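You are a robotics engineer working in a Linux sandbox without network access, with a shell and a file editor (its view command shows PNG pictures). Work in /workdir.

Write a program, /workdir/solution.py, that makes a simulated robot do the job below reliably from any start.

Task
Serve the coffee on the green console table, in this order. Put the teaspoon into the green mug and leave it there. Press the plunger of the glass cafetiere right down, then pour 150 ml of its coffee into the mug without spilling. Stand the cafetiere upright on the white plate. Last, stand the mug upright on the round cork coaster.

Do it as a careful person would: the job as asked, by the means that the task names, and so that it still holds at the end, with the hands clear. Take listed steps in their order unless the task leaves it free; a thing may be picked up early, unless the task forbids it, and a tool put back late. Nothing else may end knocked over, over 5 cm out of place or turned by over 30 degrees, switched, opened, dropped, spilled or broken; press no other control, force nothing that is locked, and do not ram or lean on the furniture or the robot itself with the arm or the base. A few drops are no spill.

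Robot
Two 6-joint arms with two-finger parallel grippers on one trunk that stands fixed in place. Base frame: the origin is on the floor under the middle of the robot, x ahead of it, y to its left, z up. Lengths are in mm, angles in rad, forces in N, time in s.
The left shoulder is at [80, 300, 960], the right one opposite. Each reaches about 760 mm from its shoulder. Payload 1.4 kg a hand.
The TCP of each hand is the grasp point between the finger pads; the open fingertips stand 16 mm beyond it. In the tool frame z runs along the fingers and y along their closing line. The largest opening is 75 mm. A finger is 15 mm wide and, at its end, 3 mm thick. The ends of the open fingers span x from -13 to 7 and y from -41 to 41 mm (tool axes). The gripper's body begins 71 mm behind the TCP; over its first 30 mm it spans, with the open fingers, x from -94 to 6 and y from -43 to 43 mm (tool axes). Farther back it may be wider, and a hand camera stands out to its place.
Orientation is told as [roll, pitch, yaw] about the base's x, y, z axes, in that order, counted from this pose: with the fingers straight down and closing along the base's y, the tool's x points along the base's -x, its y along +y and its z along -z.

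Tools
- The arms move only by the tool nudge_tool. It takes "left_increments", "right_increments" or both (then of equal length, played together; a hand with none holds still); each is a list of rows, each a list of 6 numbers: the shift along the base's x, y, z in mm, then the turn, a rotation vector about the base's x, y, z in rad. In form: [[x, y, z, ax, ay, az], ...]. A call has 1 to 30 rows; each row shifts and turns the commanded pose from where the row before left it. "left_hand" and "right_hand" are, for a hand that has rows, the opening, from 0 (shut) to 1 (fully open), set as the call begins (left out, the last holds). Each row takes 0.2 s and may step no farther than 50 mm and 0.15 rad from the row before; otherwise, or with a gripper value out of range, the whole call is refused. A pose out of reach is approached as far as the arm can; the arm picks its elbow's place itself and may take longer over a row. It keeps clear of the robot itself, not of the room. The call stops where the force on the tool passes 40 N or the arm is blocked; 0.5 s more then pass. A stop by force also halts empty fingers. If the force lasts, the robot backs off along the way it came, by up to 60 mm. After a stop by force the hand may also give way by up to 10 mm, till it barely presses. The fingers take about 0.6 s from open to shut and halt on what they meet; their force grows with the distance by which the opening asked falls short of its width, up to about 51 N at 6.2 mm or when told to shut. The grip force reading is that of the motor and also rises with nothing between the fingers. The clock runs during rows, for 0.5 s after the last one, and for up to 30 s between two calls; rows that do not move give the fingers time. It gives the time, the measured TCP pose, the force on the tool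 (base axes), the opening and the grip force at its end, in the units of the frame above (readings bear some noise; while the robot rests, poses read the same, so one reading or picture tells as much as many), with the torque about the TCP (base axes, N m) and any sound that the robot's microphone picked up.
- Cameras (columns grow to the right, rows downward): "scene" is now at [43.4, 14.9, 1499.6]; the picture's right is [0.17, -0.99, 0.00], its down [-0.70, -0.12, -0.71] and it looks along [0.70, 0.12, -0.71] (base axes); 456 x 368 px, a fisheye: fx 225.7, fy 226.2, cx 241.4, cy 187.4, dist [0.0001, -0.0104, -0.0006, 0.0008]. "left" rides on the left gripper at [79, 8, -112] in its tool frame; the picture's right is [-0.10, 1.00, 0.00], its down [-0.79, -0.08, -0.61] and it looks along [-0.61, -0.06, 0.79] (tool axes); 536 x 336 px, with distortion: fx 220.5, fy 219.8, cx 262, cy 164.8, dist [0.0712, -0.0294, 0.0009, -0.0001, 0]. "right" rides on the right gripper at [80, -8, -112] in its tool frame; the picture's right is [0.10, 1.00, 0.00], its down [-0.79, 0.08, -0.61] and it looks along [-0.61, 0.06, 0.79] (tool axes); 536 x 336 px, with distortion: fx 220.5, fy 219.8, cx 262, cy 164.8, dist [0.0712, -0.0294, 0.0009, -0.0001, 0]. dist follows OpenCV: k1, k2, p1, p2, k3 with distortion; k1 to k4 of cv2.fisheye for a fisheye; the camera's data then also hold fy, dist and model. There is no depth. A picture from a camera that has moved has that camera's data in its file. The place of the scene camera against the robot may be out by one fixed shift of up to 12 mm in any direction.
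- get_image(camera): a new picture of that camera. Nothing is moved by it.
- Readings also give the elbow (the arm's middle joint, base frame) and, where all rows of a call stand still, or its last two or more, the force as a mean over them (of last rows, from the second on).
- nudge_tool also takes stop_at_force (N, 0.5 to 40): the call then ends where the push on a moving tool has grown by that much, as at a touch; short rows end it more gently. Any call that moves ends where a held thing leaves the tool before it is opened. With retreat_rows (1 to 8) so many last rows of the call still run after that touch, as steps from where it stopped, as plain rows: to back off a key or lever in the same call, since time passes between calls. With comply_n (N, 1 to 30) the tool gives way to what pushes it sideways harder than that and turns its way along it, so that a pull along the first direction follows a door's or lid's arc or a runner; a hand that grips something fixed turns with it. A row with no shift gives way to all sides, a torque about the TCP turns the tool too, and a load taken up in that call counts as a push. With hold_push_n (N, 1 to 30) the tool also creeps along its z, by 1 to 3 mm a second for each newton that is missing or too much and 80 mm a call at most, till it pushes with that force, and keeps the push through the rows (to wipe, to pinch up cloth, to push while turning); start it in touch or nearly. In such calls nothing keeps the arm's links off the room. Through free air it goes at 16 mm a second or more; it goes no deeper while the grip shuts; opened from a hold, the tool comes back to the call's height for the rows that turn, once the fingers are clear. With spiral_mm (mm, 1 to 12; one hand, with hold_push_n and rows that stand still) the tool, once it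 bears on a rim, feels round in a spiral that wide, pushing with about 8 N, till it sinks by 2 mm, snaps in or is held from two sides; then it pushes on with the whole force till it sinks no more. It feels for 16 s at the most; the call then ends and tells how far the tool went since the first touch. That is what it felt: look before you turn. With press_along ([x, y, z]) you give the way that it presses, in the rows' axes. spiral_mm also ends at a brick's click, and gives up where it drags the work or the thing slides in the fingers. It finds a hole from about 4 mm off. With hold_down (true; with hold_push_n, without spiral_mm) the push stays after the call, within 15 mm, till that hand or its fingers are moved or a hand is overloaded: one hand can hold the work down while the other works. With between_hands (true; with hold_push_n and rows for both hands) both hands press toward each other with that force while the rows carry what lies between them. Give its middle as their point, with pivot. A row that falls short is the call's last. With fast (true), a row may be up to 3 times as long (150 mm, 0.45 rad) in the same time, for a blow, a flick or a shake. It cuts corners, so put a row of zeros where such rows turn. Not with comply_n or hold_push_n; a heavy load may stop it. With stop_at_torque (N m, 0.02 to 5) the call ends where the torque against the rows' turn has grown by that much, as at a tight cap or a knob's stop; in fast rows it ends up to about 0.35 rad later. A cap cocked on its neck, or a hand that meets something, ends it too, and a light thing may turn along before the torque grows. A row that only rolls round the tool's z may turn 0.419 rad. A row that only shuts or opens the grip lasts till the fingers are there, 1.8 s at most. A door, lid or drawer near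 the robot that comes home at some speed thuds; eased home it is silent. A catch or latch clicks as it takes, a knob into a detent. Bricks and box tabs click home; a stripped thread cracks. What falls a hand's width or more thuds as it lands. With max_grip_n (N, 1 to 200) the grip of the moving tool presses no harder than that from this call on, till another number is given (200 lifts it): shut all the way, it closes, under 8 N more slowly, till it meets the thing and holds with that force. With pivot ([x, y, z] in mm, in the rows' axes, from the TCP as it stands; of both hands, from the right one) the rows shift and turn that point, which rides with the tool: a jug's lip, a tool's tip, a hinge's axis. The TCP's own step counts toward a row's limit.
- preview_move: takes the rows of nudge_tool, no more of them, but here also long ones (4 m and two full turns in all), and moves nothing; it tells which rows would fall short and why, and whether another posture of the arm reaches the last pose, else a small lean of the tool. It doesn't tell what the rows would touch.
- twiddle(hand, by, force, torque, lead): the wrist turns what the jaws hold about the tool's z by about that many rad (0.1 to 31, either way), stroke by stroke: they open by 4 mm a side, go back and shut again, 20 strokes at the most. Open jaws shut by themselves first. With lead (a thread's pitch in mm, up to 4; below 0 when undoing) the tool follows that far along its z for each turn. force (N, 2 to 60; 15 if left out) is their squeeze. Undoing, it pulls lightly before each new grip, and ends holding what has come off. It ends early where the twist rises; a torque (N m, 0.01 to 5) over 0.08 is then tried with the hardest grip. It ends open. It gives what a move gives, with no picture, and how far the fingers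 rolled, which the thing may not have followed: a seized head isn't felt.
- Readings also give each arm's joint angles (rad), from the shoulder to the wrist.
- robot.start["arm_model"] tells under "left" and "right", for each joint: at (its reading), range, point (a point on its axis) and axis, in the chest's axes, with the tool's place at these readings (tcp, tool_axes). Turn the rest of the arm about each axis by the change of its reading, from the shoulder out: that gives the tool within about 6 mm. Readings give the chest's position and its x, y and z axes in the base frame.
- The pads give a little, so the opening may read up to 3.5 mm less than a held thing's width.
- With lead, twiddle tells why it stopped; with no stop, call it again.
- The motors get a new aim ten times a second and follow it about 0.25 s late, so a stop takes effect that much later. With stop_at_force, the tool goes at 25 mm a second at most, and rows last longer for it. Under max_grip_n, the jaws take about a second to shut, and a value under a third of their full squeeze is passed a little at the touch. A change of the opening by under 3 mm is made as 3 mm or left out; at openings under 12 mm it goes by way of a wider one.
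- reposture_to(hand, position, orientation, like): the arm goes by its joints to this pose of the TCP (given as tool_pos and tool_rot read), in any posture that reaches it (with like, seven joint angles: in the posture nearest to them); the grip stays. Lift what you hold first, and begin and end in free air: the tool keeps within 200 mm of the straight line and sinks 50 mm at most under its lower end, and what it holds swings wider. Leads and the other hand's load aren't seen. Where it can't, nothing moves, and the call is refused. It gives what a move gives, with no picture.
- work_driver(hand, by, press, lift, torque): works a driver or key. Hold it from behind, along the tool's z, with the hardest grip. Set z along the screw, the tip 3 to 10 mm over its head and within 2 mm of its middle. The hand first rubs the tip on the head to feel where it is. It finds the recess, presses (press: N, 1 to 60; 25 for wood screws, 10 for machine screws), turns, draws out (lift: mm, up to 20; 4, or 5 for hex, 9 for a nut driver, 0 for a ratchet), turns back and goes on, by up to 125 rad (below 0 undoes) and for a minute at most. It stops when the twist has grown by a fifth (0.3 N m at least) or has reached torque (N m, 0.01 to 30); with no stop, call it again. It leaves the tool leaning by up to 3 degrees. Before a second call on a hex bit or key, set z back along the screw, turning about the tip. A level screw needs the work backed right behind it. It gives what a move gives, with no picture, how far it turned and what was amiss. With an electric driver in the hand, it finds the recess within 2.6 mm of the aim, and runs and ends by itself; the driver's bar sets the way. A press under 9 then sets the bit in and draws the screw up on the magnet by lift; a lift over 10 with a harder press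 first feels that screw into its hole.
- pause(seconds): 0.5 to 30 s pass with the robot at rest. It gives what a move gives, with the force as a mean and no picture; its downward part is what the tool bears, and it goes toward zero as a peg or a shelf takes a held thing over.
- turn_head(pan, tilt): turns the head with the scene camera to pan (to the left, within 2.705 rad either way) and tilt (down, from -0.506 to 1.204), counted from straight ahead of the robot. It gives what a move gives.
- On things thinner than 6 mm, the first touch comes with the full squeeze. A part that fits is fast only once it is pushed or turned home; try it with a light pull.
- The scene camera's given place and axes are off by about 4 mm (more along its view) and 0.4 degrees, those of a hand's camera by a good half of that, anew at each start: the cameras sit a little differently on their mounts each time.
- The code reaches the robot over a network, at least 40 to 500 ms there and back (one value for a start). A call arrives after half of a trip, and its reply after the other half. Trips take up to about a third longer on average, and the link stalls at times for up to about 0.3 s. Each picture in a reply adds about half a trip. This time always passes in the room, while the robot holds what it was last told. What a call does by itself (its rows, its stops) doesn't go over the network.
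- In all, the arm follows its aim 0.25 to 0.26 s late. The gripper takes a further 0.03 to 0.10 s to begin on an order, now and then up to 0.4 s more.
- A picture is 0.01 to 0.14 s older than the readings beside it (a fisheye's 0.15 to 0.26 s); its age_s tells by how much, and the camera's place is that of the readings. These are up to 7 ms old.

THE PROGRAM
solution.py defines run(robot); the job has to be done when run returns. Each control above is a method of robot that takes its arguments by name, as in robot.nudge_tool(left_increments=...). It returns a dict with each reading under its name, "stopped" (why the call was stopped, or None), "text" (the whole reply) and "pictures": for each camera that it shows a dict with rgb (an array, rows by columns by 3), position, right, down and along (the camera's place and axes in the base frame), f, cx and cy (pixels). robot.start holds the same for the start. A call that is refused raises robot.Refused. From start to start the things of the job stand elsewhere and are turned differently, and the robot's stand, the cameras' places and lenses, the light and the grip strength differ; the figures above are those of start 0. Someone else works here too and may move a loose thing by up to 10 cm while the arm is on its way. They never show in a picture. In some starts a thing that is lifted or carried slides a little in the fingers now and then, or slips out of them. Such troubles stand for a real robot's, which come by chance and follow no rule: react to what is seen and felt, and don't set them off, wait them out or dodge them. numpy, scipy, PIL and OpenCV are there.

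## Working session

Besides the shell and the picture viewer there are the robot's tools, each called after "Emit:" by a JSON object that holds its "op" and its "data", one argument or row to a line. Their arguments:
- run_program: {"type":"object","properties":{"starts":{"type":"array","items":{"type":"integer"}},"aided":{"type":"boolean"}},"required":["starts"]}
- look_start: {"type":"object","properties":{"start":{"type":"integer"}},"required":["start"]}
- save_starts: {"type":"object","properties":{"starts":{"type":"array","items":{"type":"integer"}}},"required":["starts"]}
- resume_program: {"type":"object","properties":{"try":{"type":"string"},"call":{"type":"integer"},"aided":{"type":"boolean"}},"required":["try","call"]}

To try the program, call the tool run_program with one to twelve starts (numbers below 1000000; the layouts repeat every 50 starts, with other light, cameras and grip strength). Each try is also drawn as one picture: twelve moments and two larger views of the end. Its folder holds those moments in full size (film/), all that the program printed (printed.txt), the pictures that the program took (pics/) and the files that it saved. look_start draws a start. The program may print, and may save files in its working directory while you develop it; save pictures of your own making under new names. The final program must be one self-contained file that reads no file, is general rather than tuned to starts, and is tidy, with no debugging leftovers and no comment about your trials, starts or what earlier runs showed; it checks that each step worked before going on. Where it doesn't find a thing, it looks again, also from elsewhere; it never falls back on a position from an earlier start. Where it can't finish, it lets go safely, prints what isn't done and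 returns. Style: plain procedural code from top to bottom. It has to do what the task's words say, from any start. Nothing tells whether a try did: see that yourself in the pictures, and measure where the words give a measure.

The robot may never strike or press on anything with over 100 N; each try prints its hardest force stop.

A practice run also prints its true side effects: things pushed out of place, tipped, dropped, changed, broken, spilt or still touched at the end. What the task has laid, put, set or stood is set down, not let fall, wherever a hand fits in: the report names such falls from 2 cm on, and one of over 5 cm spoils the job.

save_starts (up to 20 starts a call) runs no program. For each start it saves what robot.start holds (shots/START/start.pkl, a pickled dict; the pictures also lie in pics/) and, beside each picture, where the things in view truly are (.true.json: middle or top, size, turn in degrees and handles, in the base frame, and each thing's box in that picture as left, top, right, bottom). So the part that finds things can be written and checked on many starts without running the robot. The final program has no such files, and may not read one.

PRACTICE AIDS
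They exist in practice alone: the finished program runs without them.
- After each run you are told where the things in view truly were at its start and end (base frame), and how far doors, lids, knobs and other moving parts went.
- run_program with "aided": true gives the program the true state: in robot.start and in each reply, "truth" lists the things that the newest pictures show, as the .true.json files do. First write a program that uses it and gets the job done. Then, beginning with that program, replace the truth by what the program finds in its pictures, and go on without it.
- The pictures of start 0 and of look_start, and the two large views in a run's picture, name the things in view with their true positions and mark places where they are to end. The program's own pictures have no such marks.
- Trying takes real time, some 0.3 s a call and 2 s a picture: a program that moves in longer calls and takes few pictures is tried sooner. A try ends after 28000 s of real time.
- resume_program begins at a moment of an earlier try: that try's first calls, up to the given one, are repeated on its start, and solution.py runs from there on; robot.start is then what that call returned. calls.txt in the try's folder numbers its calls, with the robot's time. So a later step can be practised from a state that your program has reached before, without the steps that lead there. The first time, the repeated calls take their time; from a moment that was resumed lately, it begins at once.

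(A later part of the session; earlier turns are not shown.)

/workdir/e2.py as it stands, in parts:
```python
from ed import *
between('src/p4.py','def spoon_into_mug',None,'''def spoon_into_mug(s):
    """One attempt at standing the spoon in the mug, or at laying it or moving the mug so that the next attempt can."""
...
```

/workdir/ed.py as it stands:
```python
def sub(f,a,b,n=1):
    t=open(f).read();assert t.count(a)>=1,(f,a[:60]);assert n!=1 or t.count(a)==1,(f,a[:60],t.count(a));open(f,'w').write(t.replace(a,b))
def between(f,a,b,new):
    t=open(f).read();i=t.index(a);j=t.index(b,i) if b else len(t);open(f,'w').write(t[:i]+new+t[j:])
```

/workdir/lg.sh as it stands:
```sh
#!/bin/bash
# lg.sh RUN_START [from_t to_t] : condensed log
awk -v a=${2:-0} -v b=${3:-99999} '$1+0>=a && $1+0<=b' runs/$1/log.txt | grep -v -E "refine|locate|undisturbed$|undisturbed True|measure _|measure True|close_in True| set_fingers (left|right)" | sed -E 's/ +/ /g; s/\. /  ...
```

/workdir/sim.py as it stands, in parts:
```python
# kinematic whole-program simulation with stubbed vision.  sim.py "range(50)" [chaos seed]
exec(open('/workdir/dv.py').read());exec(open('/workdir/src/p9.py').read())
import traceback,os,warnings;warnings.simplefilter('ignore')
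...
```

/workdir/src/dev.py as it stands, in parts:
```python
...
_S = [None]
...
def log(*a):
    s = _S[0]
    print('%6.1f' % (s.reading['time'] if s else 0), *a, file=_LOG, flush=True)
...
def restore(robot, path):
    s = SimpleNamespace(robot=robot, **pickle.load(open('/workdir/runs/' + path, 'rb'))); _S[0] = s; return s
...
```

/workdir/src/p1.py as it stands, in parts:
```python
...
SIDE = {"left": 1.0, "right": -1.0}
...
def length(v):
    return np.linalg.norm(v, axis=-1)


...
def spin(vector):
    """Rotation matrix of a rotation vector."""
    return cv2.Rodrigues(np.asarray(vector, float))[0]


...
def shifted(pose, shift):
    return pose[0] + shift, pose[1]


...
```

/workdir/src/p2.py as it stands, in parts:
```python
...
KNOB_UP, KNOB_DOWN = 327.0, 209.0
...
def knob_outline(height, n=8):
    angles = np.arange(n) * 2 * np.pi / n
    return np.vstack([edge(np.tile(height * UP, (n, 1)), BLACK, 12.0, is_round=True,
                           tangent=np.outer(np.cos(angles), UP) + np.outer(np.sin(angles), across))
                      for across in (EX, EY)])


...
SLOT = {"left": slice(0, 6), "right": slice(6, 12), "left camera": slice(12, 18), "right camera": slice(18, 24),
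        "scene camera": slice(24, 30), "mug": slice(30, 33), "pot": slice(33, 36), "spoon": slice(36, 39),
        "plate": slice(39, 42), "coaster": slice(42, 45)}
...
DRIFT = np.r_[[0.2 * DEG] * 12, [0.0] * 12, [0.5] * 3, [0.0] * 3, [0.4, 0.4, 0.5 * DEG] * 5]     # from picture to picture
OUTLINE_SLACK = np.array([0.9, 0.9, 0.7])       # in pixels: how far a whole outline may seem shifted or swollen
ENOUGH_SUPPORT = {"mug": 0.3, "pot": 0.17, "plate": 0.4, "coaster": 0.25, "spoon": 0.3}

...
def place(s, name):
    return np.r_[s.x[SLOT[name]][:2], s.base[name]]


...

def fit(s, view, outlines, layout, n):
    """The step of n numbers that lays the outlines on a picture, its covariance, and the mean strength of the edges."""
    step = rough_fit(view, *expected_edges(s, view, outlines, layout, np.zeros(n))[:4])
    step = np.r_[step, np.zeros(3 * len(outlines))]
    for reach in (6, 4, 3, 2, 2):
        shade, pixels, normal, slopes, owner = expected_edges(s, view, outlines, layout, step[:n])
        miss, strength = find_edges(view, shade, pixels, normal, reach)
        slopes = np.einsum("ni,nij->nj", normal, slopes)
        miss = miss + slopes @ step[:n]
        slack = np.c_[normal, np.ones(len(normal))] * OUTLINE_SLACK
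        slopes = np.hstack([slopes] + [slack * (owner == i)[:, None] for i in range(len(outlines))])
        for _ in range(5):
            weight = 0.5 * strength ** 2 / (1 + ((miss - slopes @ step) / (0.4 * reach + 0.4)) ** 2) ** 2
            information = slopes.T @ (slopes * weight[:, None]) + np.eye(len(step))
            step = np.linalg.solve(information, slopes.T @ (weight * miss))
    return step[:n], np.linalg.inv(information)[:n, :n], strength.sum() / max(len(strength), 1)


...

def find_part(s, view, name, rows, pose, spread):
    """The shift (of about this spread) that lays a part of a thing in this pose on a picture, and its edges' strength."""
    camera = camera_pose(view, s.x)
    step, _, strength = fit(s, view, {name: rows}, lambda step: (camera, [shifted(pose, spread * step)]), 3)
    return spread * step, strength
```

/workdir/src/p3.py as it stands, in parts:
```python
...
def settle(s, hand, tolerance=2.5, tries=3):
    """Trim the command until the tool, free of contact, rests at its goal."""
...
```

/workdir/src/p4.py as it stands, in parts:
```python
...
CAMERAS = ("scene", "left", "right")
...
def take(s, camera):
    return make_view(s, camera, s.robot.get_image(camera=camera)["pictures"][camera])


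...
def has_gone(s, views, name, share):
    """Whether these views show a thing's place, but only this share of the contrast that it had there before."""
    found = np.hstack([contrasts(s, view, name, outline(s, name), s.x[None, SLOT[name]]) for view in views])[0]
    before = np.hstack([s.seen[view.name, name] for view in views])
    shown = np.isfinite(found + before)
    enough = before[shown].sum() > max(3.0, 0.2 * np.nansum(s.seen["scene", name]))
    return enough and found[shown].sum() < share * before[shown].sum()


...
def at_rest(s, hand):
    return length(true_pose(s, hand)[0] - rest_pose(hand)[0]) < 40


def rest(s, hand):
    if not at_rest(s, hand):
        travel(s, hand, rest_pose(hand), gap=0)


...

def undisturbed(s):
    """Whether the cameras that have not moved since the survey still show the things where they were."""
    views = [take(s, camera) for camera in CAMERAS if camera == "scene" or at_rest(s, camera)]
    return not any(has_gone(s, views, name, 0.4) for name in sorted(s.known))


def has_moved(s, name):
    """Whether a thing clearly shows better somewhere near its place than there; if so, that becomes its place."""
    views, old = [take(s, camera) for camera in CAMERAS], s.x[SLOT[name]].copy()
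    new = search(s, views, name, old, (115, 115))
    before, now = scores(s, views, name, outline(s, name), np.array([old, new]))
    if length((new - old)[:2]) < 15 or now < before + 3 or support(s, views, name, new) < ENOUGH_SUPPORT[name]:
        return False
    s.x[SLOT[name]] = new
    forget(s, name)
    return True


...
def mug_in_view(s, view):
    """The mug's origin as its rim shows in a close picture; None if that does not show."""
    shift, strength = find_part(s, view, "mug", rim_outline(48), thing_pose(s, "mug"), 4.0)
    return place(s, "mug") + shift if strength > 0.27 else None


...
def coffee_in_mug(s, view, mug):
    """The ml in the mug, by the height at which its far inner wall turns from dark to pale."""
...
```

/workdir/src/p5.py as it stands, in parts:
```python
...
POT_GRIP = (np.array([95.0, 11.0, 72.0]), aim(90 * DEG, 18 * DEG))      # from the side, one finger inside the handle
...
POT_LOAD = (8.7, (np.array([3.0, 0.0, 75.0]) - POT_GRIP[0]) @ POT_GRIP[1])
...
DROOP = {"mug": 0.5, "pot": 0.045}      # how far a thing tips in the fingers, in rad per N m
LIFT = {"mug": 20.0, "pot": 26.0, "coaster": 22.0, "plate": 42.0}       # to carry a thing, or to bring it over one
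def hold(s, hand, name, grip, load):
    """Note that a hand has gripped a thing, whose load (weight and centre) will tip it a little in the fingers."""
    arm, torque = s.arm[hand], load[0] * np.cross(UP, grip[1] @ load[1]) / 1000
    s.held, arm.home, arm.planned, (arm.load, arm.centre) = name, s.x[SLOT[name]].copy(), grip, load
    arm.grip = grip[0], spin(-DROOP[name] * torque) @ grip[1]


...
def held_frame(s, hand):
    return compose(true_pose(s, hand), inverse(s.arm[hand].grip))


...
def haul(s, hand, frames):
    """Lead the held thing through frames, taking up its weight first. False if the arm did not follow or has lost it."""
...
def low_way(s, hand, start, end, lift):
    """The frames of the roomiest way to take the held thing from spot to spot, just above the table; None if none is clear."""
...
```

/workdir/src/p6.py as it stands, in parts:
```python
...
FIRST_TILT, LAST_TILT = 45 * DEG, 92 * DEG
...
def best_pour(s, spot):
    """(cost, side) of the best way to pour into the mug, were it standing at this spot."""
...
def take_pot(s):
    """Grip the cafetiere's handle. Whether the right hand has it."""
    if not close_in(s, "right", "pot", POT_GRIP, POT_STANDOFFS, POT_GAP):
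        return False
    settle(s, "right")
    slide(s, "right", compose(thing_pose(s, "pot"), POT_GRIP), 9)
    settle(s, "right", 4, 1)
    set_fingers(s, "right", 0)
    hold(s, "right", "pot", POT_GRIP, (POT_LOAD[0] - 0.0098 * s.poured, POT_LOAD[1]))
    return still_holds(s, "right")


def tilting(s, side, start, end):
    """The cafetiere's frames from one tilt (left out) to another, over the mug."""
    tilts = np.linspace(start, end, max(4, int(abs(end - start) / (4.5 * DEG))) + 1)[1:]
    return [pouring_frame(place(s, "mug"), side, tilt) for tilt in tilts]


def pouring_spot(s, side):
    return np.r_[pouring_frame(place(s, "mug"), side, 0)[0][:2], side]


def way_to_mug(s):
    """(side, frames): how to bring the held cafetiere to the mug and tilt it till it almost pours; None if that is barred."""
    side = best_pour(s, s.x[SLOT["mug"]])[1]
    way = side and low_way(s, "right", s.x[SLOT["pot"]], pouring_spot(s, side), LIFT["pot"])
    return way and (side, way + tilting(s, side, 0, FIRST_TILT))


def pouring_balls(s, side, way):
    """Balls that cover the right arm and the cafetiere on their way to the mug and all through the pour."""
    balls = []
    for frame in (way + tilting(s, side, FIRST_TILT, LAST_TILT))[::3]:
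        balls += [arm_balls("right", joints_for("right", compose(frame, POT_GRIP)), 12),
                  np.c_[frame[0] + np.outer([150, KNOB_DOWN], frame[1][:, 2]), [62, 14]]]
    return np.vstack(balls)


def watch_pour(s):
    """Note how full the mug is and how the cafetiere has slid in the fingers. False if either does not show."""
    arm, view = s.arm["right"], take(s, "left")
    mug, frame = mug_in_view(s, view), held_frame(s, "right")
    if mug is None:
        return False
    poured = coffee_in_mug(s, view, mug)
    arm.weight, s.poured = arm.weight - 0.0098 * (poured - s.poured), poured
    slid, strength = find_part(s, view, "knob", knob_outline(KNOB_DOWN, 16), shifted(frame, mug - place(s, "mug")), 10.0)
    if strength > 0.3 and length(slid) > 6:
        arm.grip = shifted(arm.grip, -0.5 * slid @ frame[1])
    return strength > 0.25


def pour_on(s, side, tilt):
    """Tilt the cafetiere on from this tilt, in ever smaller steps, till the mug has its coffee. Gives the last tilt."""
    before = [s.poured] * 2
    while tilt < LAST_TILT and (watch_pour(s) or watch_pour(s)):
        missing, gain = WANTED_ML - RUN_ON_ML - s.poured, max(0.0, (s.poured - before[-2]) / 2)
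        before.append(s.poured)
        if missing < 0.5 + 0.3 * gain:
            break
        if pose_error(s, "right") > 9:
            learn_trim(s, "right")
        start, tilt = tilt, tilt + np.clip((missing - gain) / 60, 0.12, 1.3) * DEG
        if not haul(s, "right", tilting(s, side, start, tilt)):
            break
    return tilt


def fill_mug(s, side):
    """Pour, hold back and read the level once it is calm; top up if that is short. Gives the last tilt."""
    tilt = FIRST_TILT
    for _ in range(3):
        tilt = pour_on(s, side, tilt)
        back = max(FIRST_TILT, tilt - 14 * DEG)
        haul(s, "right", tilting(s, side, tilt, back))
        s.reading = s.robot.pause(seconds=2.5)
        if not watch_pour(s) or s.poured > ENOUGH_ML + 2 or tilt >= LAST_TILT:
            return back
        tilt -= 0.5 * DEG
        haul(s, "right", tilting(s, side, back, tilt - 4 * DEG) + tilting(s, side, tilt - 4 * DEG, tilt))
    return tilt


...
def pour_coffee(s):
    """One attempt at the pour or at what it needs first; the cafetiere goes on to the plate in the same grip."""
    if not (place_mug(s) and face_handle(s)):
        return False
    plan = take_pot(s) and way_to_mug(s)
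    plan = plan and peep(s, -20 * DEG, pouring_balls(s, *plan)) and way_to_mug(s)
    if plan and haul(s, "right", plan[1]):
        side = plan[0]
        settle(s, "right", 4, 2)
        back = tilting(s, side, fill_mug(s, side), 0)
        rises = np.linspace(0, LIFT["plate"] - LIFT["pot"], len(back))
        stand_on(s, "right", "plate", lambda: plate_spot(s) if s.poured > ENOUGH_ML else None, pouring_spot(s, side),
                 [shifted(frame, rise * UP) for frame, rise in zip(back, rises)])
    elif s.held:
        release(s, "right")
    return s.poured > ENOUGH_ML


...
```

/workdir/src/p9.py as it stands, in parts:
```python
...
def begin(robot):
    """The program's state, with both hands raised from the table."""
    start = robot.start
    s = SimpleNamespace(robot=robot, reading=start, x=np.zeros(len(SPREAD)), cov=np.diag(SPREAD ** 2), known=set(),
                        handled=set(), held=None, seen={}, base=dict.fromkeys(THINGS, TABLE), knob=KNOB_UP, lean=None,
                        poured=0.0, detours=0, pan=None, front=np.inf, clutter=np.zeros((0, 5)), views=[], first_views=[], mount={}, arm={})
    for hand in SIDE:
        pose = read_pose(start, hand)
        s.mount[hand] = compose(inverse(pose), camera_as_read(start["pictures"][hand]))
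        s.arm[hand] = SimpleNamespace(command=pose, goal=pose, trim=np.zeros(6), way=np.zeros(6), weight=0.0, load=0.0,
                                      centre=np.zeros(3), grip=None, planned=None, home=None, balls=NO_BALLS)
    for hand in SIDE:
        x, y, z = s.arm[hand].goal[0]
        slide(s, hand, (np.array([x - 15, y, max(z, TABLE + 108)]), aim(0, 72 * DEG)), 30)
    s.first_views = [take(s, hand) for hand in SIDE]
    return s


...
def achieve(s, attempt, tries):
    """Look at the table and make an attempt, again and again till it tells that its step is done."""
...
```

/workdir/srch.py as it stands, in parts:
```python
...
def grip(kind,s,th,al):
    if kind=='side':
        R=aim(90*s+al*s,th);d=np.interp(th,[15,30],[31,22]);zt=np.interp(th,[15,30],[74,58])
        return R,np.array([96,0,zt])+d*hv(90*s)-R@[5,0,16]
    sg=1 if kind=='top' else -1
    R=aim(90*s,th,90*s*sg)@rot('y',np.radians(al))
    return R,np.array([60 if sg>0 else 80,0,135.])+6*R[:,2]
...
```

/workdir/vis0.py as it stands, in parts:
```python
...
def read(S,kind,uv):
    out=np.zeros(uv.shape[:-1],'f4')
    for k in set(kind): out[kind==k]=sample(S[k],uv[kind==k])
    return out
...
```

View /workdir/v/a.png

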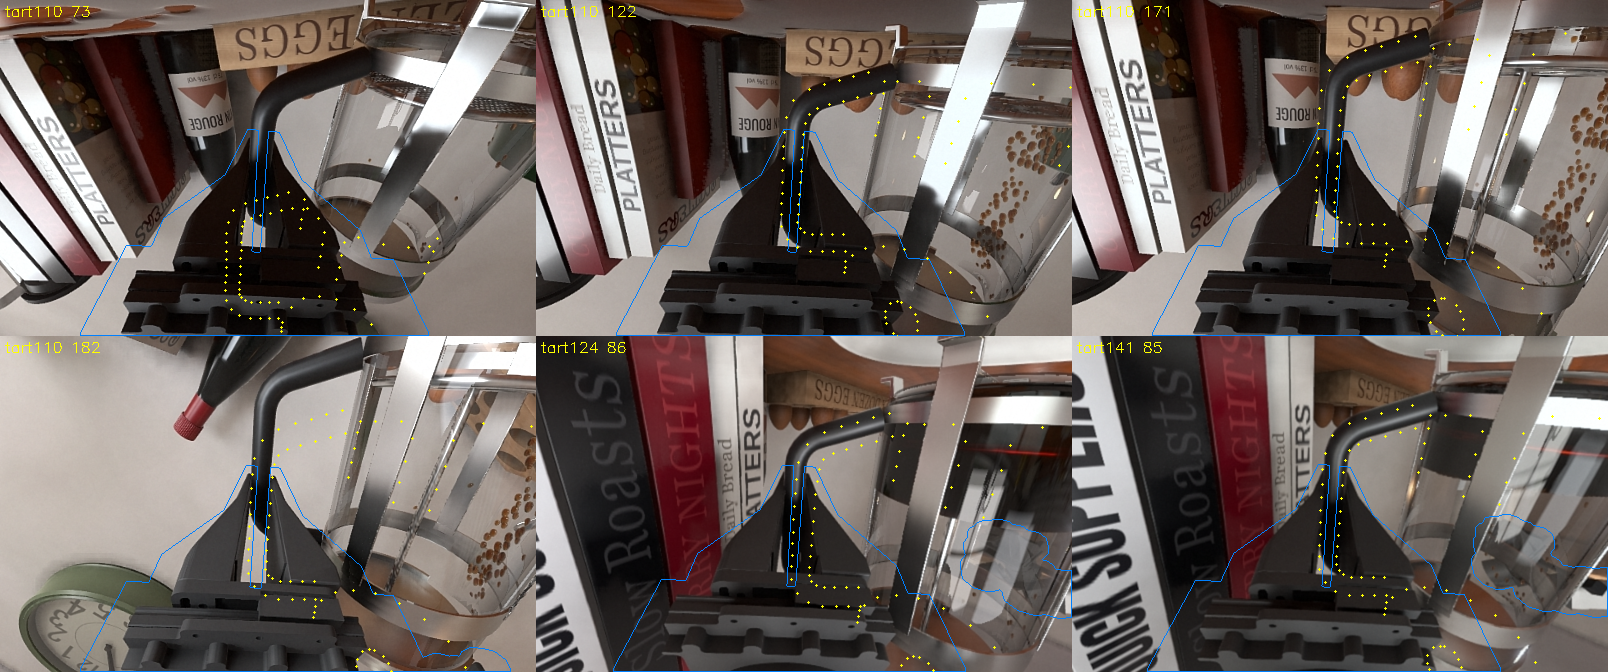

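```bash
cd /workdir; cp -r src src_031; cat ed.py; export OMP_NUM_THREADS=1 OPENBLAS_NUM_THREADS=1; python t20.py; W=200 ./lg.sh 031_start126 | grep -n -B3 -A3 "undisturbed False" | head -60
```

```text
def sub(f,a,b,n=1):
    t=open(f).read();assert t.count(a)>=1,(f,a[:60]);assert n!=1 or t.count(a)==1,(f,a[:60],t.count(a));open(f,'w').write(t.replace(a,b))
def between(f,a,b,new):
    t=open(f).read();i=t.index(a);j=t.index(b,i) if b else len(t);open(f,'w').write(t[:i]+new+t[j:])
start100 [-2  2 -3]      0.62 | [-2  4 -3]      0.56 | [-2  5 -4]      0.50 | [-2  2 -1]      0.51
start102 [-1 -2 -3]      0.56 | [-1 -1 -5]      0.50 | [-2  1 -6]      0.45 | [-3  1 -5]      0.48
start108 [-5  1 -4]      0.73 | [-5  1 -2]      0.65 | [-4  1 -1]      0.50 | [-5 -2  2]      0.51
start114 [-6 -3  1]      0.66 | [-4  0  0]      0.75 | [-5  3 -1]      0.72 | [-4  2 -1]      0.73
start119 [-4  1 -2]      0.72 | [-4  2 -2]      0.67 | [-3  2 -1]      0.61 | [-2  4 -2]      0.56
start123 [-13  -7   2]   0.63 | [-12  -6   3]   0.60 | [-10  -5   4]   0.53 | [-10  -5   6]   0.55
start144 [-4 10 -8]      0.74 | [-3 11 -7]      0.69 | [-1 10 -6]      0.65 | [-2 12 -7]      0.55
start105 [-6 -8  0]      0.63 | [-4 -6  1]      0.62 | [-6 -6  1]      0.57 | [-7 -4  0]      0.45
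start110 [ -1  56 -21]   0.78 | [ 8  6 17]      0.41 | [21 16  8]      0.30 | [30 25  5]      0.25
start113 [-12  -5  -5]   0.65 | [-11  -1  -6]   0.64 | [-12  -1  -4]   0.76 | [-10  -2  -3]   0.54
start124 [ -3 -10   3]   0.69 | [-3 -9  2]      0.66 | [-2 -8  3]      0.57 | [-3 -7  2]      0.51
start125 [-4 -5  5]      0.61 | [-2 -5  6]      0.62 | [-2 -3  5]      0.59 | [-1 -4  6]      0.55
start133 [-6  8 -5]      0.48 | [-6 12 -6]      0.48 | [-5 10 -3]      0.54 | [-5 10 -3]      0.61
start138 [ -1  41 -20]   0.68 | [  0  40 -18]   0.65 | [  1  41 -18]   0.64 | [15 26 -6]      0.44
start140 [ -1  -2 -10]   0.74 | [  1  -1 -10]   0.62 | [  1  -1 -10]   0.52 | [  0   0 -11]   0.51
start141 [-5  8 -6]      0.69 | [-4 11 -8]      0.63 | [-3 12 -7]      0.60 | [-3 12 -7]      0.62
18- 45.3  l 25 <[417 133 973] h-44 p78 r31> err [0.7 -1.3 0.9] [-0.1 -0.5 0.2] lag 3 F [-2.1,1.7,0.5] gap 26.0 0.1 w0.0 
19- 45.3 pic 5 scene
20- 45.3 pic 6 right
21: 45.3 -> undisturbed False
22- 45.3 -> close_in False
23- 45.3 -> pinch_spoon False
24- 45.3 -> spoon_into_mug False
--
36- 66.5  l 23 <[418 144 967] h-75 p70 r-0> err [1.8 -0.2 1] [-0.1 -0.7 0.2] lag 3 F [-7.6,3.7,-2.6] gap 26.0 0.0 w0.0 
37- 66.5 pic 10 scene
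38- 66.5 pic 11 right
39: 66.5 -> undisturbed False
40- 66.5 -> close_in False
41- 66.5 -> pinch_spoon False
42- 66.5 -> spoon_into_mug False
--
54- 87.3  l 23 <[417 144 967] h-75 p70 r0> err [2.9 -0.2 1.3] [-0.1 -0.8 0.1] lag 3 F [-6.4,2.5,-3.5] gap 26.0 0.1 w0.0 
55- 87.3 pic 15 scene
56- 87.3 pic 16 right
57: 87.3 -> undisturbed False
58- 87.3 -> close_in False
59- 87.3 -> pinch_spoon False
60- 87.3 -> spoon_into_mug False
--
72- 108.1  l 23 <[417 144 967] h-75 p70 r-0> err [0.7 -0.5 -0] [-0.1 -0.4 0.1] lag 3 F [-2.3,1.0,0.4] gap 26.0 0.1 w0.0 
73- 108.1 pic 20 scene
74- 108.1 pic 21 right
75: 108.1 -> undisturbed False
76- 108.1 -> close_in False
77- 108.1 -> pinch_spoon False
78- 108.1 -> spoon_into_mug False
--
90- 129.4  l 23 <[417 144 967] h-75 p70 r0> err [0.1 0 0.1] [0.1 -0.4 0] lag 4 F [-4.6,1.8,-1.6] gap 26.0 0.1 w0.0 
91- 129.4 pic 25 scene
92- 129.4 pic 26 right
93: 129.4 -> undisturbed False
94- 129.4 -> close_in False
95- 129.4 -> pinch_spoon False
96- 129.4 -> spoon_into_mug False
--
108- 149.6  l 23 <[416 144 967] h-75 p70 r0> err [-0.2 -0.4 -0.7] [0.1 -0.5 0.1] lag 4 F [-4.7,2.4,-2.3] gap 26.0 0.0 w0.0 
109- 149.6 pic 30 scene
110- 149.6 pic 31 right
111: 149.6 -> undisturbed False
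112- 149.6 -> close_in False
113- 149.6 -> pinch_spoon False
114- 149.6 -> spoon_into_mug False
--
126- 173.7  l 23 <[416 144 967] h-75 p70 r-0> err [-0.2 -0.3 0.2] [-0.1 -0.4 0.1] lag 4 F [-1.4,2.2,-0.4] gap 26.0 0.1 w0.0 
127- 173.7 pic 35 scene
128- 173.7 pic 36 right
129: 173.7 -> undisturbed False
130- 173.7 -> close_in False
131- 173.7 -> pinch_spoon False
132- 173.7 -> spoon_into_mug False
--
144- 194.6  l 23 <[416 144 967] h-75 p70 r-0> err [0.2 -0.5 0.1] [-0.2 -0.4 0.2] lag 4 F [-4.4,2.4,-1.8] gap 26.0 0.1 w0.0 
145- 194.6 pic 40 scene
146- 194.6 pic 41 right
147: 194.6 -> undisturbed False
```

```bash
cd /workdir; cat > e.py <<'EOF'
from ed import *
sub('src/p4.py','enough = before[shown].sum() > max(3.0, 0.2 * np.nansum','enough = before[shown].sum() > max(3.0, 0.3 * np.nansum')
between('src/p4.py','def undisturbed(s):','def has_moved','''def undisturbed(s):
    """Whether the cameras that have not moved since the survey still show the things where they were."""
    views = [take(s, camera) for camera in CAMERAS if camera == "scene" or at_rest(s, camera)]
    for name in sorted(s.known):
        found_again = length(place(s, name) - s.missed.get(name, 0)) < 10       # so it was only hidden, as it may be now
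        if has_gone(s, views, name, 0.4) and not found_again:
            s.missed[name] = place(s, name)
            return False
    return True


''')
sub('src/p9.py','seen={},','seen={}, missed={},')
sub('src/p2.py','''OUTLINE_SLACK = np.array([0.9, 0.9, 0.7])       # in pixels: how far a whole outline may seem shifted or swollen
''','')
sub('src/p2.py','''def fit(s, view, outlines, layout, n):
    """The step of n numbers that lays the outlines on a picture, its covariance, and the mean strength of the edges."""''','''def fit(s, view, outlines, layout, n, swell=0.7):
    """The step of n numbers that lays the outlines on a picture, its covariance, and the mean strength of the edges.

    Besides, each outline as a whole may seem shifted by about a pixel, and swollen by so many pixels.
    """''')
sub('src/p2.py','* OUTLINE_SLACK','* [0.9, 0.9, swell]')
sub('src/p2.py','def find_part(s, view, name, rows, pose, spread):','def find_part(s, view, name, rows, pose, spread, swell=0.7):')
sub('src/p2.py','[shifted(pose, spread * step)]), 3)','[shifted(pose, spread * step)]), 3, swell)')
between('src/p6.py','def way_to_mug','def pouring_balls','''def way_to_mug(s):
    """(side, frames): how to bring the held cafetiere up to the mug; None if that is barred."""
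    side = best_pour(s, s.x[SLOT["mug"]])[1]
    way = side and low_way(s, "right", s.x[SLOT["pot"]], pouring_spot(s, side), LIFT["pot"])
    return way and (side, way)


''')
sub('src/p6.py','(way + tilting(s, side, FIRST_TILT, LAST_TILT))[::3]','(way + tilting(s, side, 0, LAST_TILT))[::3]')
between('src/p6.py','def watch_pour','def pour_on','''def sits_firmly(s):
    """Whether the lifted cafetiere still sits in the fingers as it was gripped."""
    take(s, "right")
    return s.reading["right_gripper_force"] > 0.7 * s.arm["right"].squeeze


def watch_pour(s):
    """Note how full the mug is and where the knob is over it. False if either does not show or the cafetiere has slid."""
    arm, view = s.arm["right"], take(s, "left")
    mug, frame = mug_in_view(s, view), held_frame(s, "right")
    if mug is None:
        return False
    poured = coffee_in_mug(s, view, mug)
    arm.weight, s.poured = arm.weight - 0.0098 * (poured - s.poured), poured
    knob = "knob", knob_outline(KNOB_DOWN, 16), shifted(frame, mug - place(s, "mug"))
    slid, strength = find_part(s, view, *knob, 22.0, 0.15)
    if strength > 0.4 and length(slid) > 28:
        return False
    slid, strength = find_part(s, view, *knob, 10.0)
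    if strength > 0.3 and length(slid) > 6:
        arm.grip = shifted(arm.grip, -0.5 * slid @ frame[1])
    return strength > 0.25


''')
sub('src/p6.py','''    tilt = FIRST_TILT
    for _ in range(3):
        tilt = pour_on(s, side, tilt)
        back''','''    tilt = FIRST_TILT
    if not haul(s, "right", tilting(s, side, 0, tilt)):
        return tilt
    settle(s, "right", 4, 2)
    for _ in range(3):
        tilt = pour_on(s, side, tilt)
        if tilt == FIRST_TILT:
            break
        back''')
between('src/p6.py','    if plan and haul(s, "right", plan[1]):','        rises =','''    if plan and haul(s, "right", plan[1]) and sits_firmly(s):
        side = plan[0]
        back = tilting(s, side, fill_mug(s, side), 0)
''')
sub('src/p6.py','''    hold(s, "right", "pot", POT_GRIP, (POT_LOAD[0] - 0.0098 * s.poured, POT_LOAD[1]))
''','''    hold(s, "right", "pot", POT_GRIP, (POT_LOAD[0] - 0.0098 * s.poured, POT_LOAD[1]))
    take(s, "right")
''')
sub('src/p5.py','''    arm.grip = grip[0], spin(-DROOP[name] * torque) @ grip[1]
''','''    arm.grip, arm.squeeze = (grip[0], spin(-DROOP[name] * torque) @ grip[1]), s.reading[hand + "_gripper_force"]
''')
sub('src/p9.py','home=None,','home=None, squeeze=0.0,')
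EOF
PYTHONPATH=/workdir python e.py; cat src/x0.py src/x1.py; cat build.sh; grep -n "SNAP" runs/031_start111/log.txt runs/031_start110/log.txt runs/031_start138/log.txt
```

```text
TRACE = ''
def dev_run(robot): _run(robot)

TRACE = ''
def dev_run(robot):
    s = begin(robot)
    survey(s); snap(s, 'survey')
    for i in range(3):
        spoon_into_mug(s)
        if s.spoon_in_mug: break
        survey(s, ['spoon'])
    for h in SIDE:
        if length(true_pose(s, h)[0] - rest_pose(h)[0]) > 40:
            take(s, h)
            m = place(s, 'mug'); b = bearing(m - shoulder(h))
            travel(s, h, (m + 215 * UP - 10 * toward(b), aim(b, 30 * DEG)), 0); take(s, h)
    survey(s); snap(s, 'spoon')
#!/bin/bash
# build.sh            -> final ; build.sh exp.py -> dev build with exp.py (defines TRACE, dev_run)
cd /workdir
if [ -z "$1" ]; then cat src/p[1-9].py > solution.py; else cat src/p[1-9].py "$1" src/dev.py > solution.py; fi
python -m py_compile solution.py && wc -l solution.py
runs/031_start111/log.txt:27:  13.2 SNAP 1 calls 10
runs/031_start111/log.txt:73:  72.0 SNAP 2 calls 29
runs/031_start111/log.txt:133: 124.5 SNAP 3 calls 52
runs/031_start111/log.txt:181: 160.2 SNAP 4 calls 71
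runs/031_start111/log.txt:230: 204.7 SNAP 5 calls 90
runs/031_start111/log.txt:296: 265.8 SNAP 6 calls 115
runs/031_start111/log.txt:348: 318.6 SNAP 7 calls 135
runs/031_start111/log.txt:398: 368.8 SNAP 8 calls 154
runs/031_start111/log.txt:444: 411.4 SNAP 9 calls 170
runs/031_start111/log.txt:493: 456.5 SNAP 10 calls 188
runs/031_start111/log.txt:542: 506.6 SNAP 11 calls 206
runs/031_start111/log.txt:591: 560.0 SNAP 12 calls 224
runs/031_start111/log.txt:640: 615.3 SNAP 13 calls 242
runs/031_start111/log.txt:689: 669.1 SNAP 14 calls 260
runs/031_start111/log.txt:739: 724.1 SNAP 15 calls 279
runs/031_start111/log.txt:788: 777.9 SNAP 16 calls 297
runs/031_start111/log.txt:838: 829.3 SNAP 17 calls 316
runs/031_start110/log.txt:27:  10.9 SNAP 1 calls 10
runs/031_start110/log.txt:87:  79.4 SNAP 2 calls 34
runs/031_start110/log.txt:133: 110.4 SNAP 3 calls 51
runs/031_start110/log.txt:176: 143.7 SNAP 4 calls 66
runs/031_start110/log.txt:441: 289.4 SNAP 5 calls 172
runs/031_start110/log.txt:712: 436.0 SNAP 6 calls 282
runs/031_start110/log.txt:984: 587.1 SNAP 7 calls 395
runs/031_start110/log.txt:1055: 652.9 SNAP 8 calls 424
runs/031_start110/log.txt:1141: 730.6 SNAP 9 calls 457
runs/031_start110/log.txt:1188: 781.5 SNAP 10 calls 473
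runs/031_start110/log.txt:1235: 835.3 SNAP 11 calls 489
runs/031_start110/log.txt:1303: 905.8 SNAP 12 calls 516
runs/031_start110/log.txt:1366: 943.9 SNAP 13 calls 537
runs/031_start110/log.txt:1396: 976.5 SNAP 14 calls 549
runs/031_start110/log.txt:1449:1019.7 SNAP 15 calls 566
runs/031_start110/log.txt:1502:1064.2 SNAP 16 calls 584
runs/031_start110/log.txt:1555:1108.3 SNAP 17 calls 601
runs/031_start138/log.txt:27:  12.5 SNAP 1 calls 10
runs/031_start138/log.txt:66:  54.7 SNAP 2 calls 24
runs/031_start138/log.txt:112:  95.7 SNAP 3 calls 42
runs/031_start138/log.txt:172: 143.8 SNAP 4 calls 65
runs/031_start138/log.txt:220: 177.7 SNAP 5 calls 84
runs/031_start138/log.txt:265: 209.7 SNAP 6 calls 99
runs/031_start138/log.txt:315: 251.3 SNAP 7 calls 118
runs/031_start138/log.txt:360: 290.2 SNAP 8 calls 135
runs/031_start138/log.txt:560: 397.4 SNAP 9 calls 212
runs/031_start138/log.txt:573: 397.4 SNAP 10 calls 215
runs/031_start138/log.txt:631: 437.2 SNAP 11 calls 239
```

```bash
cd /workdir; cat > src/x3.py <<'EOF'

TRACE = 'sits_firmly'
CANDS = open('/workdir/resume.txt').read().split()
def dev_run(robot):
    here = np.array(robot.start['pictures']['right']['position'])
    ss = [restore(robot, c) for c in CANDS]
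    s = min(ss, key=lambda s: length(np.array(s.views[-1].picture['position']) - here)); _S[0] = s
    log('resumed', length(np.array(s.views[-1].picture['position']) - here))
    fresh = dict(missed={}, stuck=False, regrips=0)
    for k, v in fresh.items(): vars(s).setdefault(k, v)
    globals()['begin'] = lambda r: s
    steps = [(spoon_into_mug, 8), (press_plunger, 6), (pour_coffee, 5), (pot_onto_plate, 4), (serve, 4)]
    first = 0 if s.lean is None else 1 if s.knob > KNOB_DOWN else 2 if s.poured < 140 else 3
    for a, n in steps[first:]:
        if not achieve(s, a, n): print('failed', a); break
    for h in SIDE: rest(s, h)
EOF
echo "031_start111/snap_5.pkl 031_start110/snap_4.pkl 031_start138/snap_8.pkl" > resume.txt; ./build.sh src/x3.py
```

```text
1925 solution.py
```

Emit:
{"op": "resume_program", "data": {
  "try": "031_start111",
  "call": 90
}}

```text
start 111: the program ran to its end; ended at 431 s after 145 calls; force stops 0; side effects: none; picture: runs/032_start111/film.png
truly, at the start (base frame, mm): teaspoon middle [434.0, 69.0, 919.0], turned -62.0 degrees; green mug middle [609.0, 84.0, 962.0], turned -16.0 degrees; cafetiere plunger middle [601.0, -83.0, 1115.0], slid to 0.2 (shut 0.0, open 118.0); cafetiere middle [583.0, -104.0, 996.0], turned -131.0 degrees; side plate middle [492.0, -344.0, 922.0], turned 12.0 degrees; coaster middle [450.0, 291.0, 915.0], turned -9.0 degrees; middle console drawer middle [547.0, -190.0, 808.0], slid to 0.0 (shut 0.0, open 270.0); left console drawer middle [547.0, 126.0, 808.0], slid to 0.0 (shut 0.0, open 270.0); right console drawer middle [547.0, -507.0, 808.0], slid to 0.0 (shut 0.0, open 270.0); cafetiere lid middle [601.0, -83.0, 1094.0], turned -131.0 degrees; colander middle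 [590.0, 145.0, 604.0], turned -145.0 degrees; mixing bowl middle [590.0, 145.0, 578.0], turned -180.0 degrees
truly, at the end (base frame, mm): teaspoon middle [463.0, 314.0, 989.0], turned -98.0 degrees; green mug middle [471.0, 295.0, 968.0], turned 11.0 degrees; cafetiere plunger middle [493.0, -349.0, 1004.0], slid to 118.0 (shut 0.0, open 118.0); cafetiere middle [512.0, -368.0, 1002.0], turned -45.0 degrees; side plate middle [492.0, -344.0, 922.0], turned 12.0 degrees; coaster middle [450.0, 291.0, 915.0], turned -9.0 degrees; cafetiere lid middle [493.0, -349.0, 1100.0], turned -45.0 degrees; right console drawer middle [547.0, -507.0, 808.0], slid to 0.0 (shut 0.0, open 270.0); blender dial middle [641.0, -618.0, 986.0], turned to 0.0 degrees (shut 0.0, open 90.0); black cookbook middle [732.0, -450.0, 1058.0], turned -180.0 degrees; red cookbook middle [734.0, -410.0, 1051.0], turned -180.0 degrees; grey cookbook middle [730.0, -490.0, 1054.0], turned -180.0 degrees; white cookbook middle [737.0, -376.0, 1041.0], turned -180.0 degrees; middle console drawer middle [547.0, -190.0, 808.0], slid to 0.0 (shut 0.0, open 270.0); cream cookbook middle [738.0, -349.0, 1039.0], turned -180.0 degrees
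truly, parts that move: cafetiere plunger slides from 0 (shut) to 118 (open) mm: 0.2 at the start, 0.2 to 118 on the way, 118 at the end; middle console drawer slides from 0 (shut) to 270 (open) mm: 0 at the start, 0 to 0 on the way, 0 at the end; left console drawer slides from 0 (shut) to 270 (open) mm: 0 at the start, 0 to 0 on the way, 0 at the end; right console drawer slides from 0 (shut) to 270 (open) mm: 0 at the start, 0 to 0 on the way, 0 at the end; blender dial turns from 0 (shut) to 90 (open) degrees: 0 at the start, 0 to 0 on the way, 0 at the end; blender rotor turns from 0 (shut) to 360 (open) degrees: -0 at the start, -0 to -0 on the way, -0 at the end
```

Emit:
{"op": "resume_program", "data": {
  "try": "031_start110",
  "call": 66
}}

```text
start 110: the program ran to its end; ended at 436 s after 139 calls; force stops 0; side effects: none; picture: runs/033_start110/film.png
truly, at the start (base frame, mm): teaspoon middle [395.0, 107.0, 919.0], turned -180.0 degrees; green mug middle [545.0, 106.0, 962.0], turned 63.0 degrees; cafetiere plunger middle [434.0, -54.0, 1115.0], slid to 0.2 (shut 0.0, open 118.0); cafetiere middle [406.0, -57.0, 996.0], turned -173.0 degrees; side plate middle [415.0, -339.0, 922.0], turned -90.0 degrees; coaster middle [426.0, 343.0, 915.0], turned -6.0 degrees; left console drawer middle [497.0, 176.0, 808.0], slid to 0.0 (shut 0.0, open 270.0); right console drawer middle [497.0, -457.0, 808.0], slid to 0.0 (shut 0.0, open 270.0); blender dial middle [591.0, -568.0, 986.0], turned to 0.0 degrees (shut 0.0, open 90.0); cafetiere lid middle [434.0, -54.0, 1094.0], turned -173.0 degrees; grey cookbook middle [680.0, -440.0, 1054.0], turned -180.0 degrees; black cookbook middle [682.0, -400.0, 1058.0], turned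 -180.0 degrees
truly, at the end (base frame, mm): teaspoon middle [558.0, 93.0, 980.0], turned -171.0 degrees; green mug middle [549.0, 106.0, 962.0], turned 62.0 degrees; cafetiere plunger middle [517.0, -36.0, 998.0], slid to 118.0 (shut 0.0, open 118.0); cafetiere middle [516.0, -63.0, 996.0], turned -93.0 degrees; side plate middle [415.0, -339.0, 922.0], turned -90.0 degrees; coaster middle [426.0, 343.0, 915.0], turned -6.0 degrees; blender dial middle [591.0, -568.0, 986.0], turned to 0.0 degrees (shut 0.0, open 90.0); right console drawer middle [497.0, -457.0, 808.0], slid to 0.0 (shut 0.0, open 270.0); black cookbook middle [682.0, -400.0, 1058.0], turned -180.0 degrees; grey cookbook middle [680.0, -440.0, 1054.0], turned -180.0 degrees; red cookbook middle [684.0, -360.0, 1051.0], turned -180.0 degrees; white cookbook middle [687.0, -326.0, 1041.0], turned -180.0 degrees; cream cookbook middle [688.0, -299.0, 1039.0], turned -180.0 degrees; blender jug middle [660.0, -574.0, 1195.0], turned -168.0 degrees; blender rotor middle [688.0, -568.0, 1099.0], turned to -0.0 degrees (shut 0.0, open 360.0); cafetiere lid middle [517.0, -36.0, 1094.0], turned -93.0 degrees
truly, parts that move: cafetiere plunger slides from 0 (shut) to 118 (open) mm: 0.2 at the start, 0.2 to 118 on the way, 118 at the end; left console drawer slides from 0 (shut) to 270 (open) mm: 0 at the start, 0 to 0 on the way, 0 at the end; right console drawer slides from 0 (shut) to 270 (open) mm: 0 at the start, 0 to 0 on the way, 0 at the end; blender dial turns from 0 (shut) to 90 (open) degrees: 0 at the start, 0 to 0 on the way, 0 at the end; middle console drawer slides from 0 (shut) to 270 (open) mm: 0 at the start, 0 to 0 on the way, 0 at the end; blender rotor turns from 0 (shut) to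 360 (open) degrees: -0 at the start, -0 to -0 on the way, -0 at the end
failed <function _trace.<locals>.g at 0x7efc302b80e0>
```

```bash
cd /workdir; for r in 032_start111 033_start110; do echo $r; W=200 ./lg.sh $r | grep -E "take_pot|set_down|stopped|release|SNAP|sits| r [0-9]+ .*w[5-9]|fill_mug|pour_on|pic [0-9]+ right|knob" | grep -v " r 4 " | awk '/pour_on -/{p=1;c=0} /-> pour_on/{p=0} {c++; if(!p||c<6) print}' | head -64; done
```

```text
032_start111
 204.7 pic 2 right
 204.7 AT coaster [453.1 298.1 -4.1] mug [498 80.8 12.8] plate [502.1 -338.3 1.3] pot [609.2 -74.7 -130.7] knob 209.0 lean 63 ml 0
 204.7 SNAP 1 calls 3
 204.7 take_pot
 216.5 pic 5 right
 219.9 pic 8 right
 228.4 pic 9 right
 228.4 -> take_pot True
 240.6  r 19 <[491 -134 1010] h-4 p18 r2> err [2.2 3.7 0.6] [0 -0.4 0.6] lag 97 F [4.9,3.6,-8.1] gap 12.8 57.7 w8.7 
 240.6 sits_firmly
 240.6 pic 11 right
 240.6 -> sits_firmly True
 240.6 fill_mug -1.66
 243.8  r 10 <[494 -103 1089] h-18 p13 r-44> err [-0.1 2.9 -3.5] [-0.2 0.9 1.4] lag 64 F [-3.7,-3.5,-10.3] gap 12.8 58.0 w8.7 
 244.7  r 1 <[494 -103 1089] h-18 p13 r-44> err [0.9 3.5 1.6] [1.3 -0.7 0.5] lag 65 F [-3.5,-5.5,-12.1] gap 12.8 58.4 w9.0 
 244.7 pour_on -1.66 0.79
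 244.7 part knob [25.7 -8.6 -16.4] 0.72
 244.7 part knob [25.7 -8.4 -16.1] 0.73
 244.7 -> pour_on 0.79
 244.7 -> fill_mug 0.79
 251.9  r 25 <[491 -134 1010] h-4 p18 r2> err [-0.7 -1 -3.4] [-1.2 1.2 0.4] lag 0 F [-1.5,0.1,-1.3] gap 12.8 58.3 w9.0 stopped in row 25 (right hand): the arm was blocked; the commanded pose is now th
 251.9 release right
 251.9 set_down right [485.6 -41.2 -1.6]
 251.9 pic 14 right
 275.4 pic 17 right
 275.4 AT coaster [452.8 299.5 -4.1] mug [499 82.9 13.2] plate [503 -336.6 1.3] pot [497.3 -22.9 -92.6] knob 209.0 lean 63 ml 0
 275.4 SNAP 2 calls 38
 275.4 take_pot
 290.1 pic 20 right
 293.5 pic 23 right
 301.4 pic 24 right
 301.4 -> take_pot True
 313.6  r 19 <[490 -135 1010] h-4 p18 r2> err [1.2 2.5 -3.7] [-0.2 0.2 0.2] lag 87 F [4.5,1.6,-9.0] gap 11.9 57.1 w8.7 
 313.6 sits_firmly
 313.6 pic 26 right
 313.6 -> sits_firmly True
 313.6 fill_mug -1.66
 316.7  r 10 <[493 -104 1089] h-18 p13 r-44> err [0.9 3.4 -0.1] [-0.4 0.6 1.3] lag 56 F [-3.6,-3.5,-8.9] gap 11.9 58.3 w8.7 
 316.7 pour_on -1.66 0.79
 316.7 part knob [-3.4 0.8 -5.1] 0.67
 316.7 part knob [-3.5 0.9 -4.9] 0.67
 318.8 part knob [-0.6 -0.5 -3.3] 0.70
 318.8 part knob [-1.4 -0.1 -2.7] 0.70
 359.7 -> pour_on 1.19
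 365.0 part knob [6.3 1.3 -3.5] 0.59
 365.0 part knob [3.1 2.4 -0.9] 0.59
 365.0 -> fill_mug 0.95
 371.7  r 27 <[576 -403 1027] h41 p18 r2> err [3.2 0.1 1.6] [1.2 0.2 -0.5] lag 33 F [-8.6,5.8,-10.2] gap 11.6 57.6 w7.2 
 372.6  r 1 <[576 -403 1027] h41 p18 r2> err [-0.1 -0.6 -1.3] [0.4 0.5 -0.2] lag 32 F [-0.2,0.4,-6.9] gap 11.6 57.7 w6.5 
 372.6 pic 52 right
 372.6 set_down right [503.6 -336.7 -0.9]
 372.6 pic 53 right
 377.7 release right
 391.6 pic 56 right
 391.6 AT coaster [452.3 299.6 -4.1] mug [498.6 82.9 12.8] plate [503.4 -336.4 1.2] pot [504.9 -340.7 -43.2] knob 209.0 lean 63 ml 153
 391.6 SNAP 3 calls 119
 391.6 pic 59 right
 391.6 AT coaster [452.1 299.8 -4.1] mug [498.6 82.8 12.8] plate [503.7 -336.4 1.1] pot [505.1 -340.6 -43.2] knob 209.0 lean 63 ml 153
 391.6 SNAP 4 calls 122
 404.1 pic 61 right
 417.6 pic 65 right
 417.6 set_down left [451.9 300 0.2]
 422.1 release left
 429.8 pic 69 right
033_start110
 143.7 pic 2 right
 143.7 AT coaster [415.5 345.8 -2.1] mug [530.9 90.2 62.5] plate [409.3 -339.7 -0.6] pot [416.1 -65.4 -107.1] knob 209.0 lean -51 ml 0
 143.7 SNAP 1 calls 3
 143.7 take_pot
 155.8 pic 5 right
 159.2 pic 8 right
 165.1 pic 9 right
 165.1 -> take_pot True
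 177.3  r 19 <[522 -128 1010] h-4 p18 r2> err [-2.6 -0.4 -2.5] [-0.1 0.7 0.3] lag 0 F [-0.8,-0.1,-0.9] gap 11.9 55.9 w8.7 stopped in row 19 (right hand): the arm was blocked; the commanded pose is now
 177.3 release right
 177.3 set_down right [515.1 -32.5 -1.6]
 177.3 pic 11 right
 200.7 pic 14 right
 200.7 AT coaster [415.7 346.1 -2.1] mug [531 89.6 62.6] plate [408.9 -339.2 -0.8] pot [528.6 -30.2 -95.3] knob 209.0 lean -48 ml 0
 200.7 SNAP 2 calls 30
 200.7 take_pot
 212.7 pic 17 right
 215.8 pic 20 right
 221.7 pic 21 right
 221.7 -> take_pot True
 234.0  r 19 <[521 -130 1010] h-4 p18 r2> err [-2.7 -3.1 -18.3] [-1.9 3.3 0.1] lag 0 F [-0.9,-2.1,-0.9] gap 11.9 56.2 w8.7 stopped in row 19 (right hand): the arm was blocked; the commanded pose is no
 234.0 release right
 234.0 set_down right [511 -39.6 -1.7]
 234.0 pic 23 right
 257.1 pic 26 right
 257.1 AT coaster [415.9 345.7 4] mug [529.7 88.9 62.2] plate [409 -338.6 -0.9] pot [515.5 -33.6 -93.1] knob 209.0 lean -50 ml 0
 257.1 SNAP 3 calls 57
 257.1 take_pot
 271.2 pic 29 right
 274.2 pic 32 right
 281.9 pic 33 right
 281.9 -> take_pot True
 294.4  r 19 <[521 -129 1010] h-4 p18 r2> err [-2.1 -1.4 -18.8] [-2.7 3.2 0.3] lag 0 F [-0.1,-0.8,-0.4] gap 11.5 56.3 w8.7 stopped in row 19 (right hand): the arm was blocked; the commanded pose is no
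 294.4 release right
 294.4 set_down right [511.3 -38.8 -1.6]
 294.4 pic 35 right
 317.7 pic 38 right
 317.7 AT coaster [416.1 345.6 4] mug [529.7 88.8 61.6] plate [409.1 -338.2 -1.1] pot [513.8 -31.7 -95.4] knob 209.0 lean -46 ml 0
 317.7 SNAP 4 calls 86
 317.7 take_pot
 332.3 pic 41 right
 335.4 pic 44 right
 342.2 pic 45 right
 342.2 -> take_pot True
 355.0  r 19 <[521 -129 1010] h-4 p18 r2> err [-3.9 -3.1 -20.1] [-2.3 3.6 -0.3] lag 0 F [-0.4,-0.1,-0.9] gap 11.5 55.6 w8.7 stopped in row 19 (right hand): the arm was blocked; the commanded pose is n
 355.0 release right
 355.0 set_down right [510.4 -39.6 -1.7]
 355.0 pic 47 right
 378.1 pic 50 right
 378.1 AT coaster [416.4 346 4] mug [530 89.4 62.3] plate [409.2 -337.9 -1.2] pot [511.8 -34.1 -92.3] knob 209.0 lean -47 ml 0
 378.1 SNAP 5 calls 114
 378.1 take_pot
 390.5 pic 53 right
 393.8 pic 56 right
 400.7 pic 57 right
 400.7 -> take_pot True
 413.1  r 19 <[521 -129 1010] h-4 p18 r2> err [-3.5 -2.1 -18.9] [-2.3 3.3 0.2] lag 0 F [-0.7,-0.3,-0.9] gap 11.5 56.2 w8.7 stopped in row 19 (right hand): the arm was blocked; the commanded pose is no
 413.1 release right
 413.1 set_down right [510.2 -38.7 -1.7]
 413.1 pic 59 right
 436.3 AT coaster [416.5 346 4] mug [529 89 61.8] plate [409.3 -337.9 -1.2] pot [510.2 -38.7 -94.9] knob 209.0 lean -50 ml 0
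```

```bash
cd /workdir; python vw.py 032_start111 1 3 9- 11- 14- 24- 26- 53- 033_start110/9- 033_start110/11- 033_start110/23-
```

```text
(no output)
```

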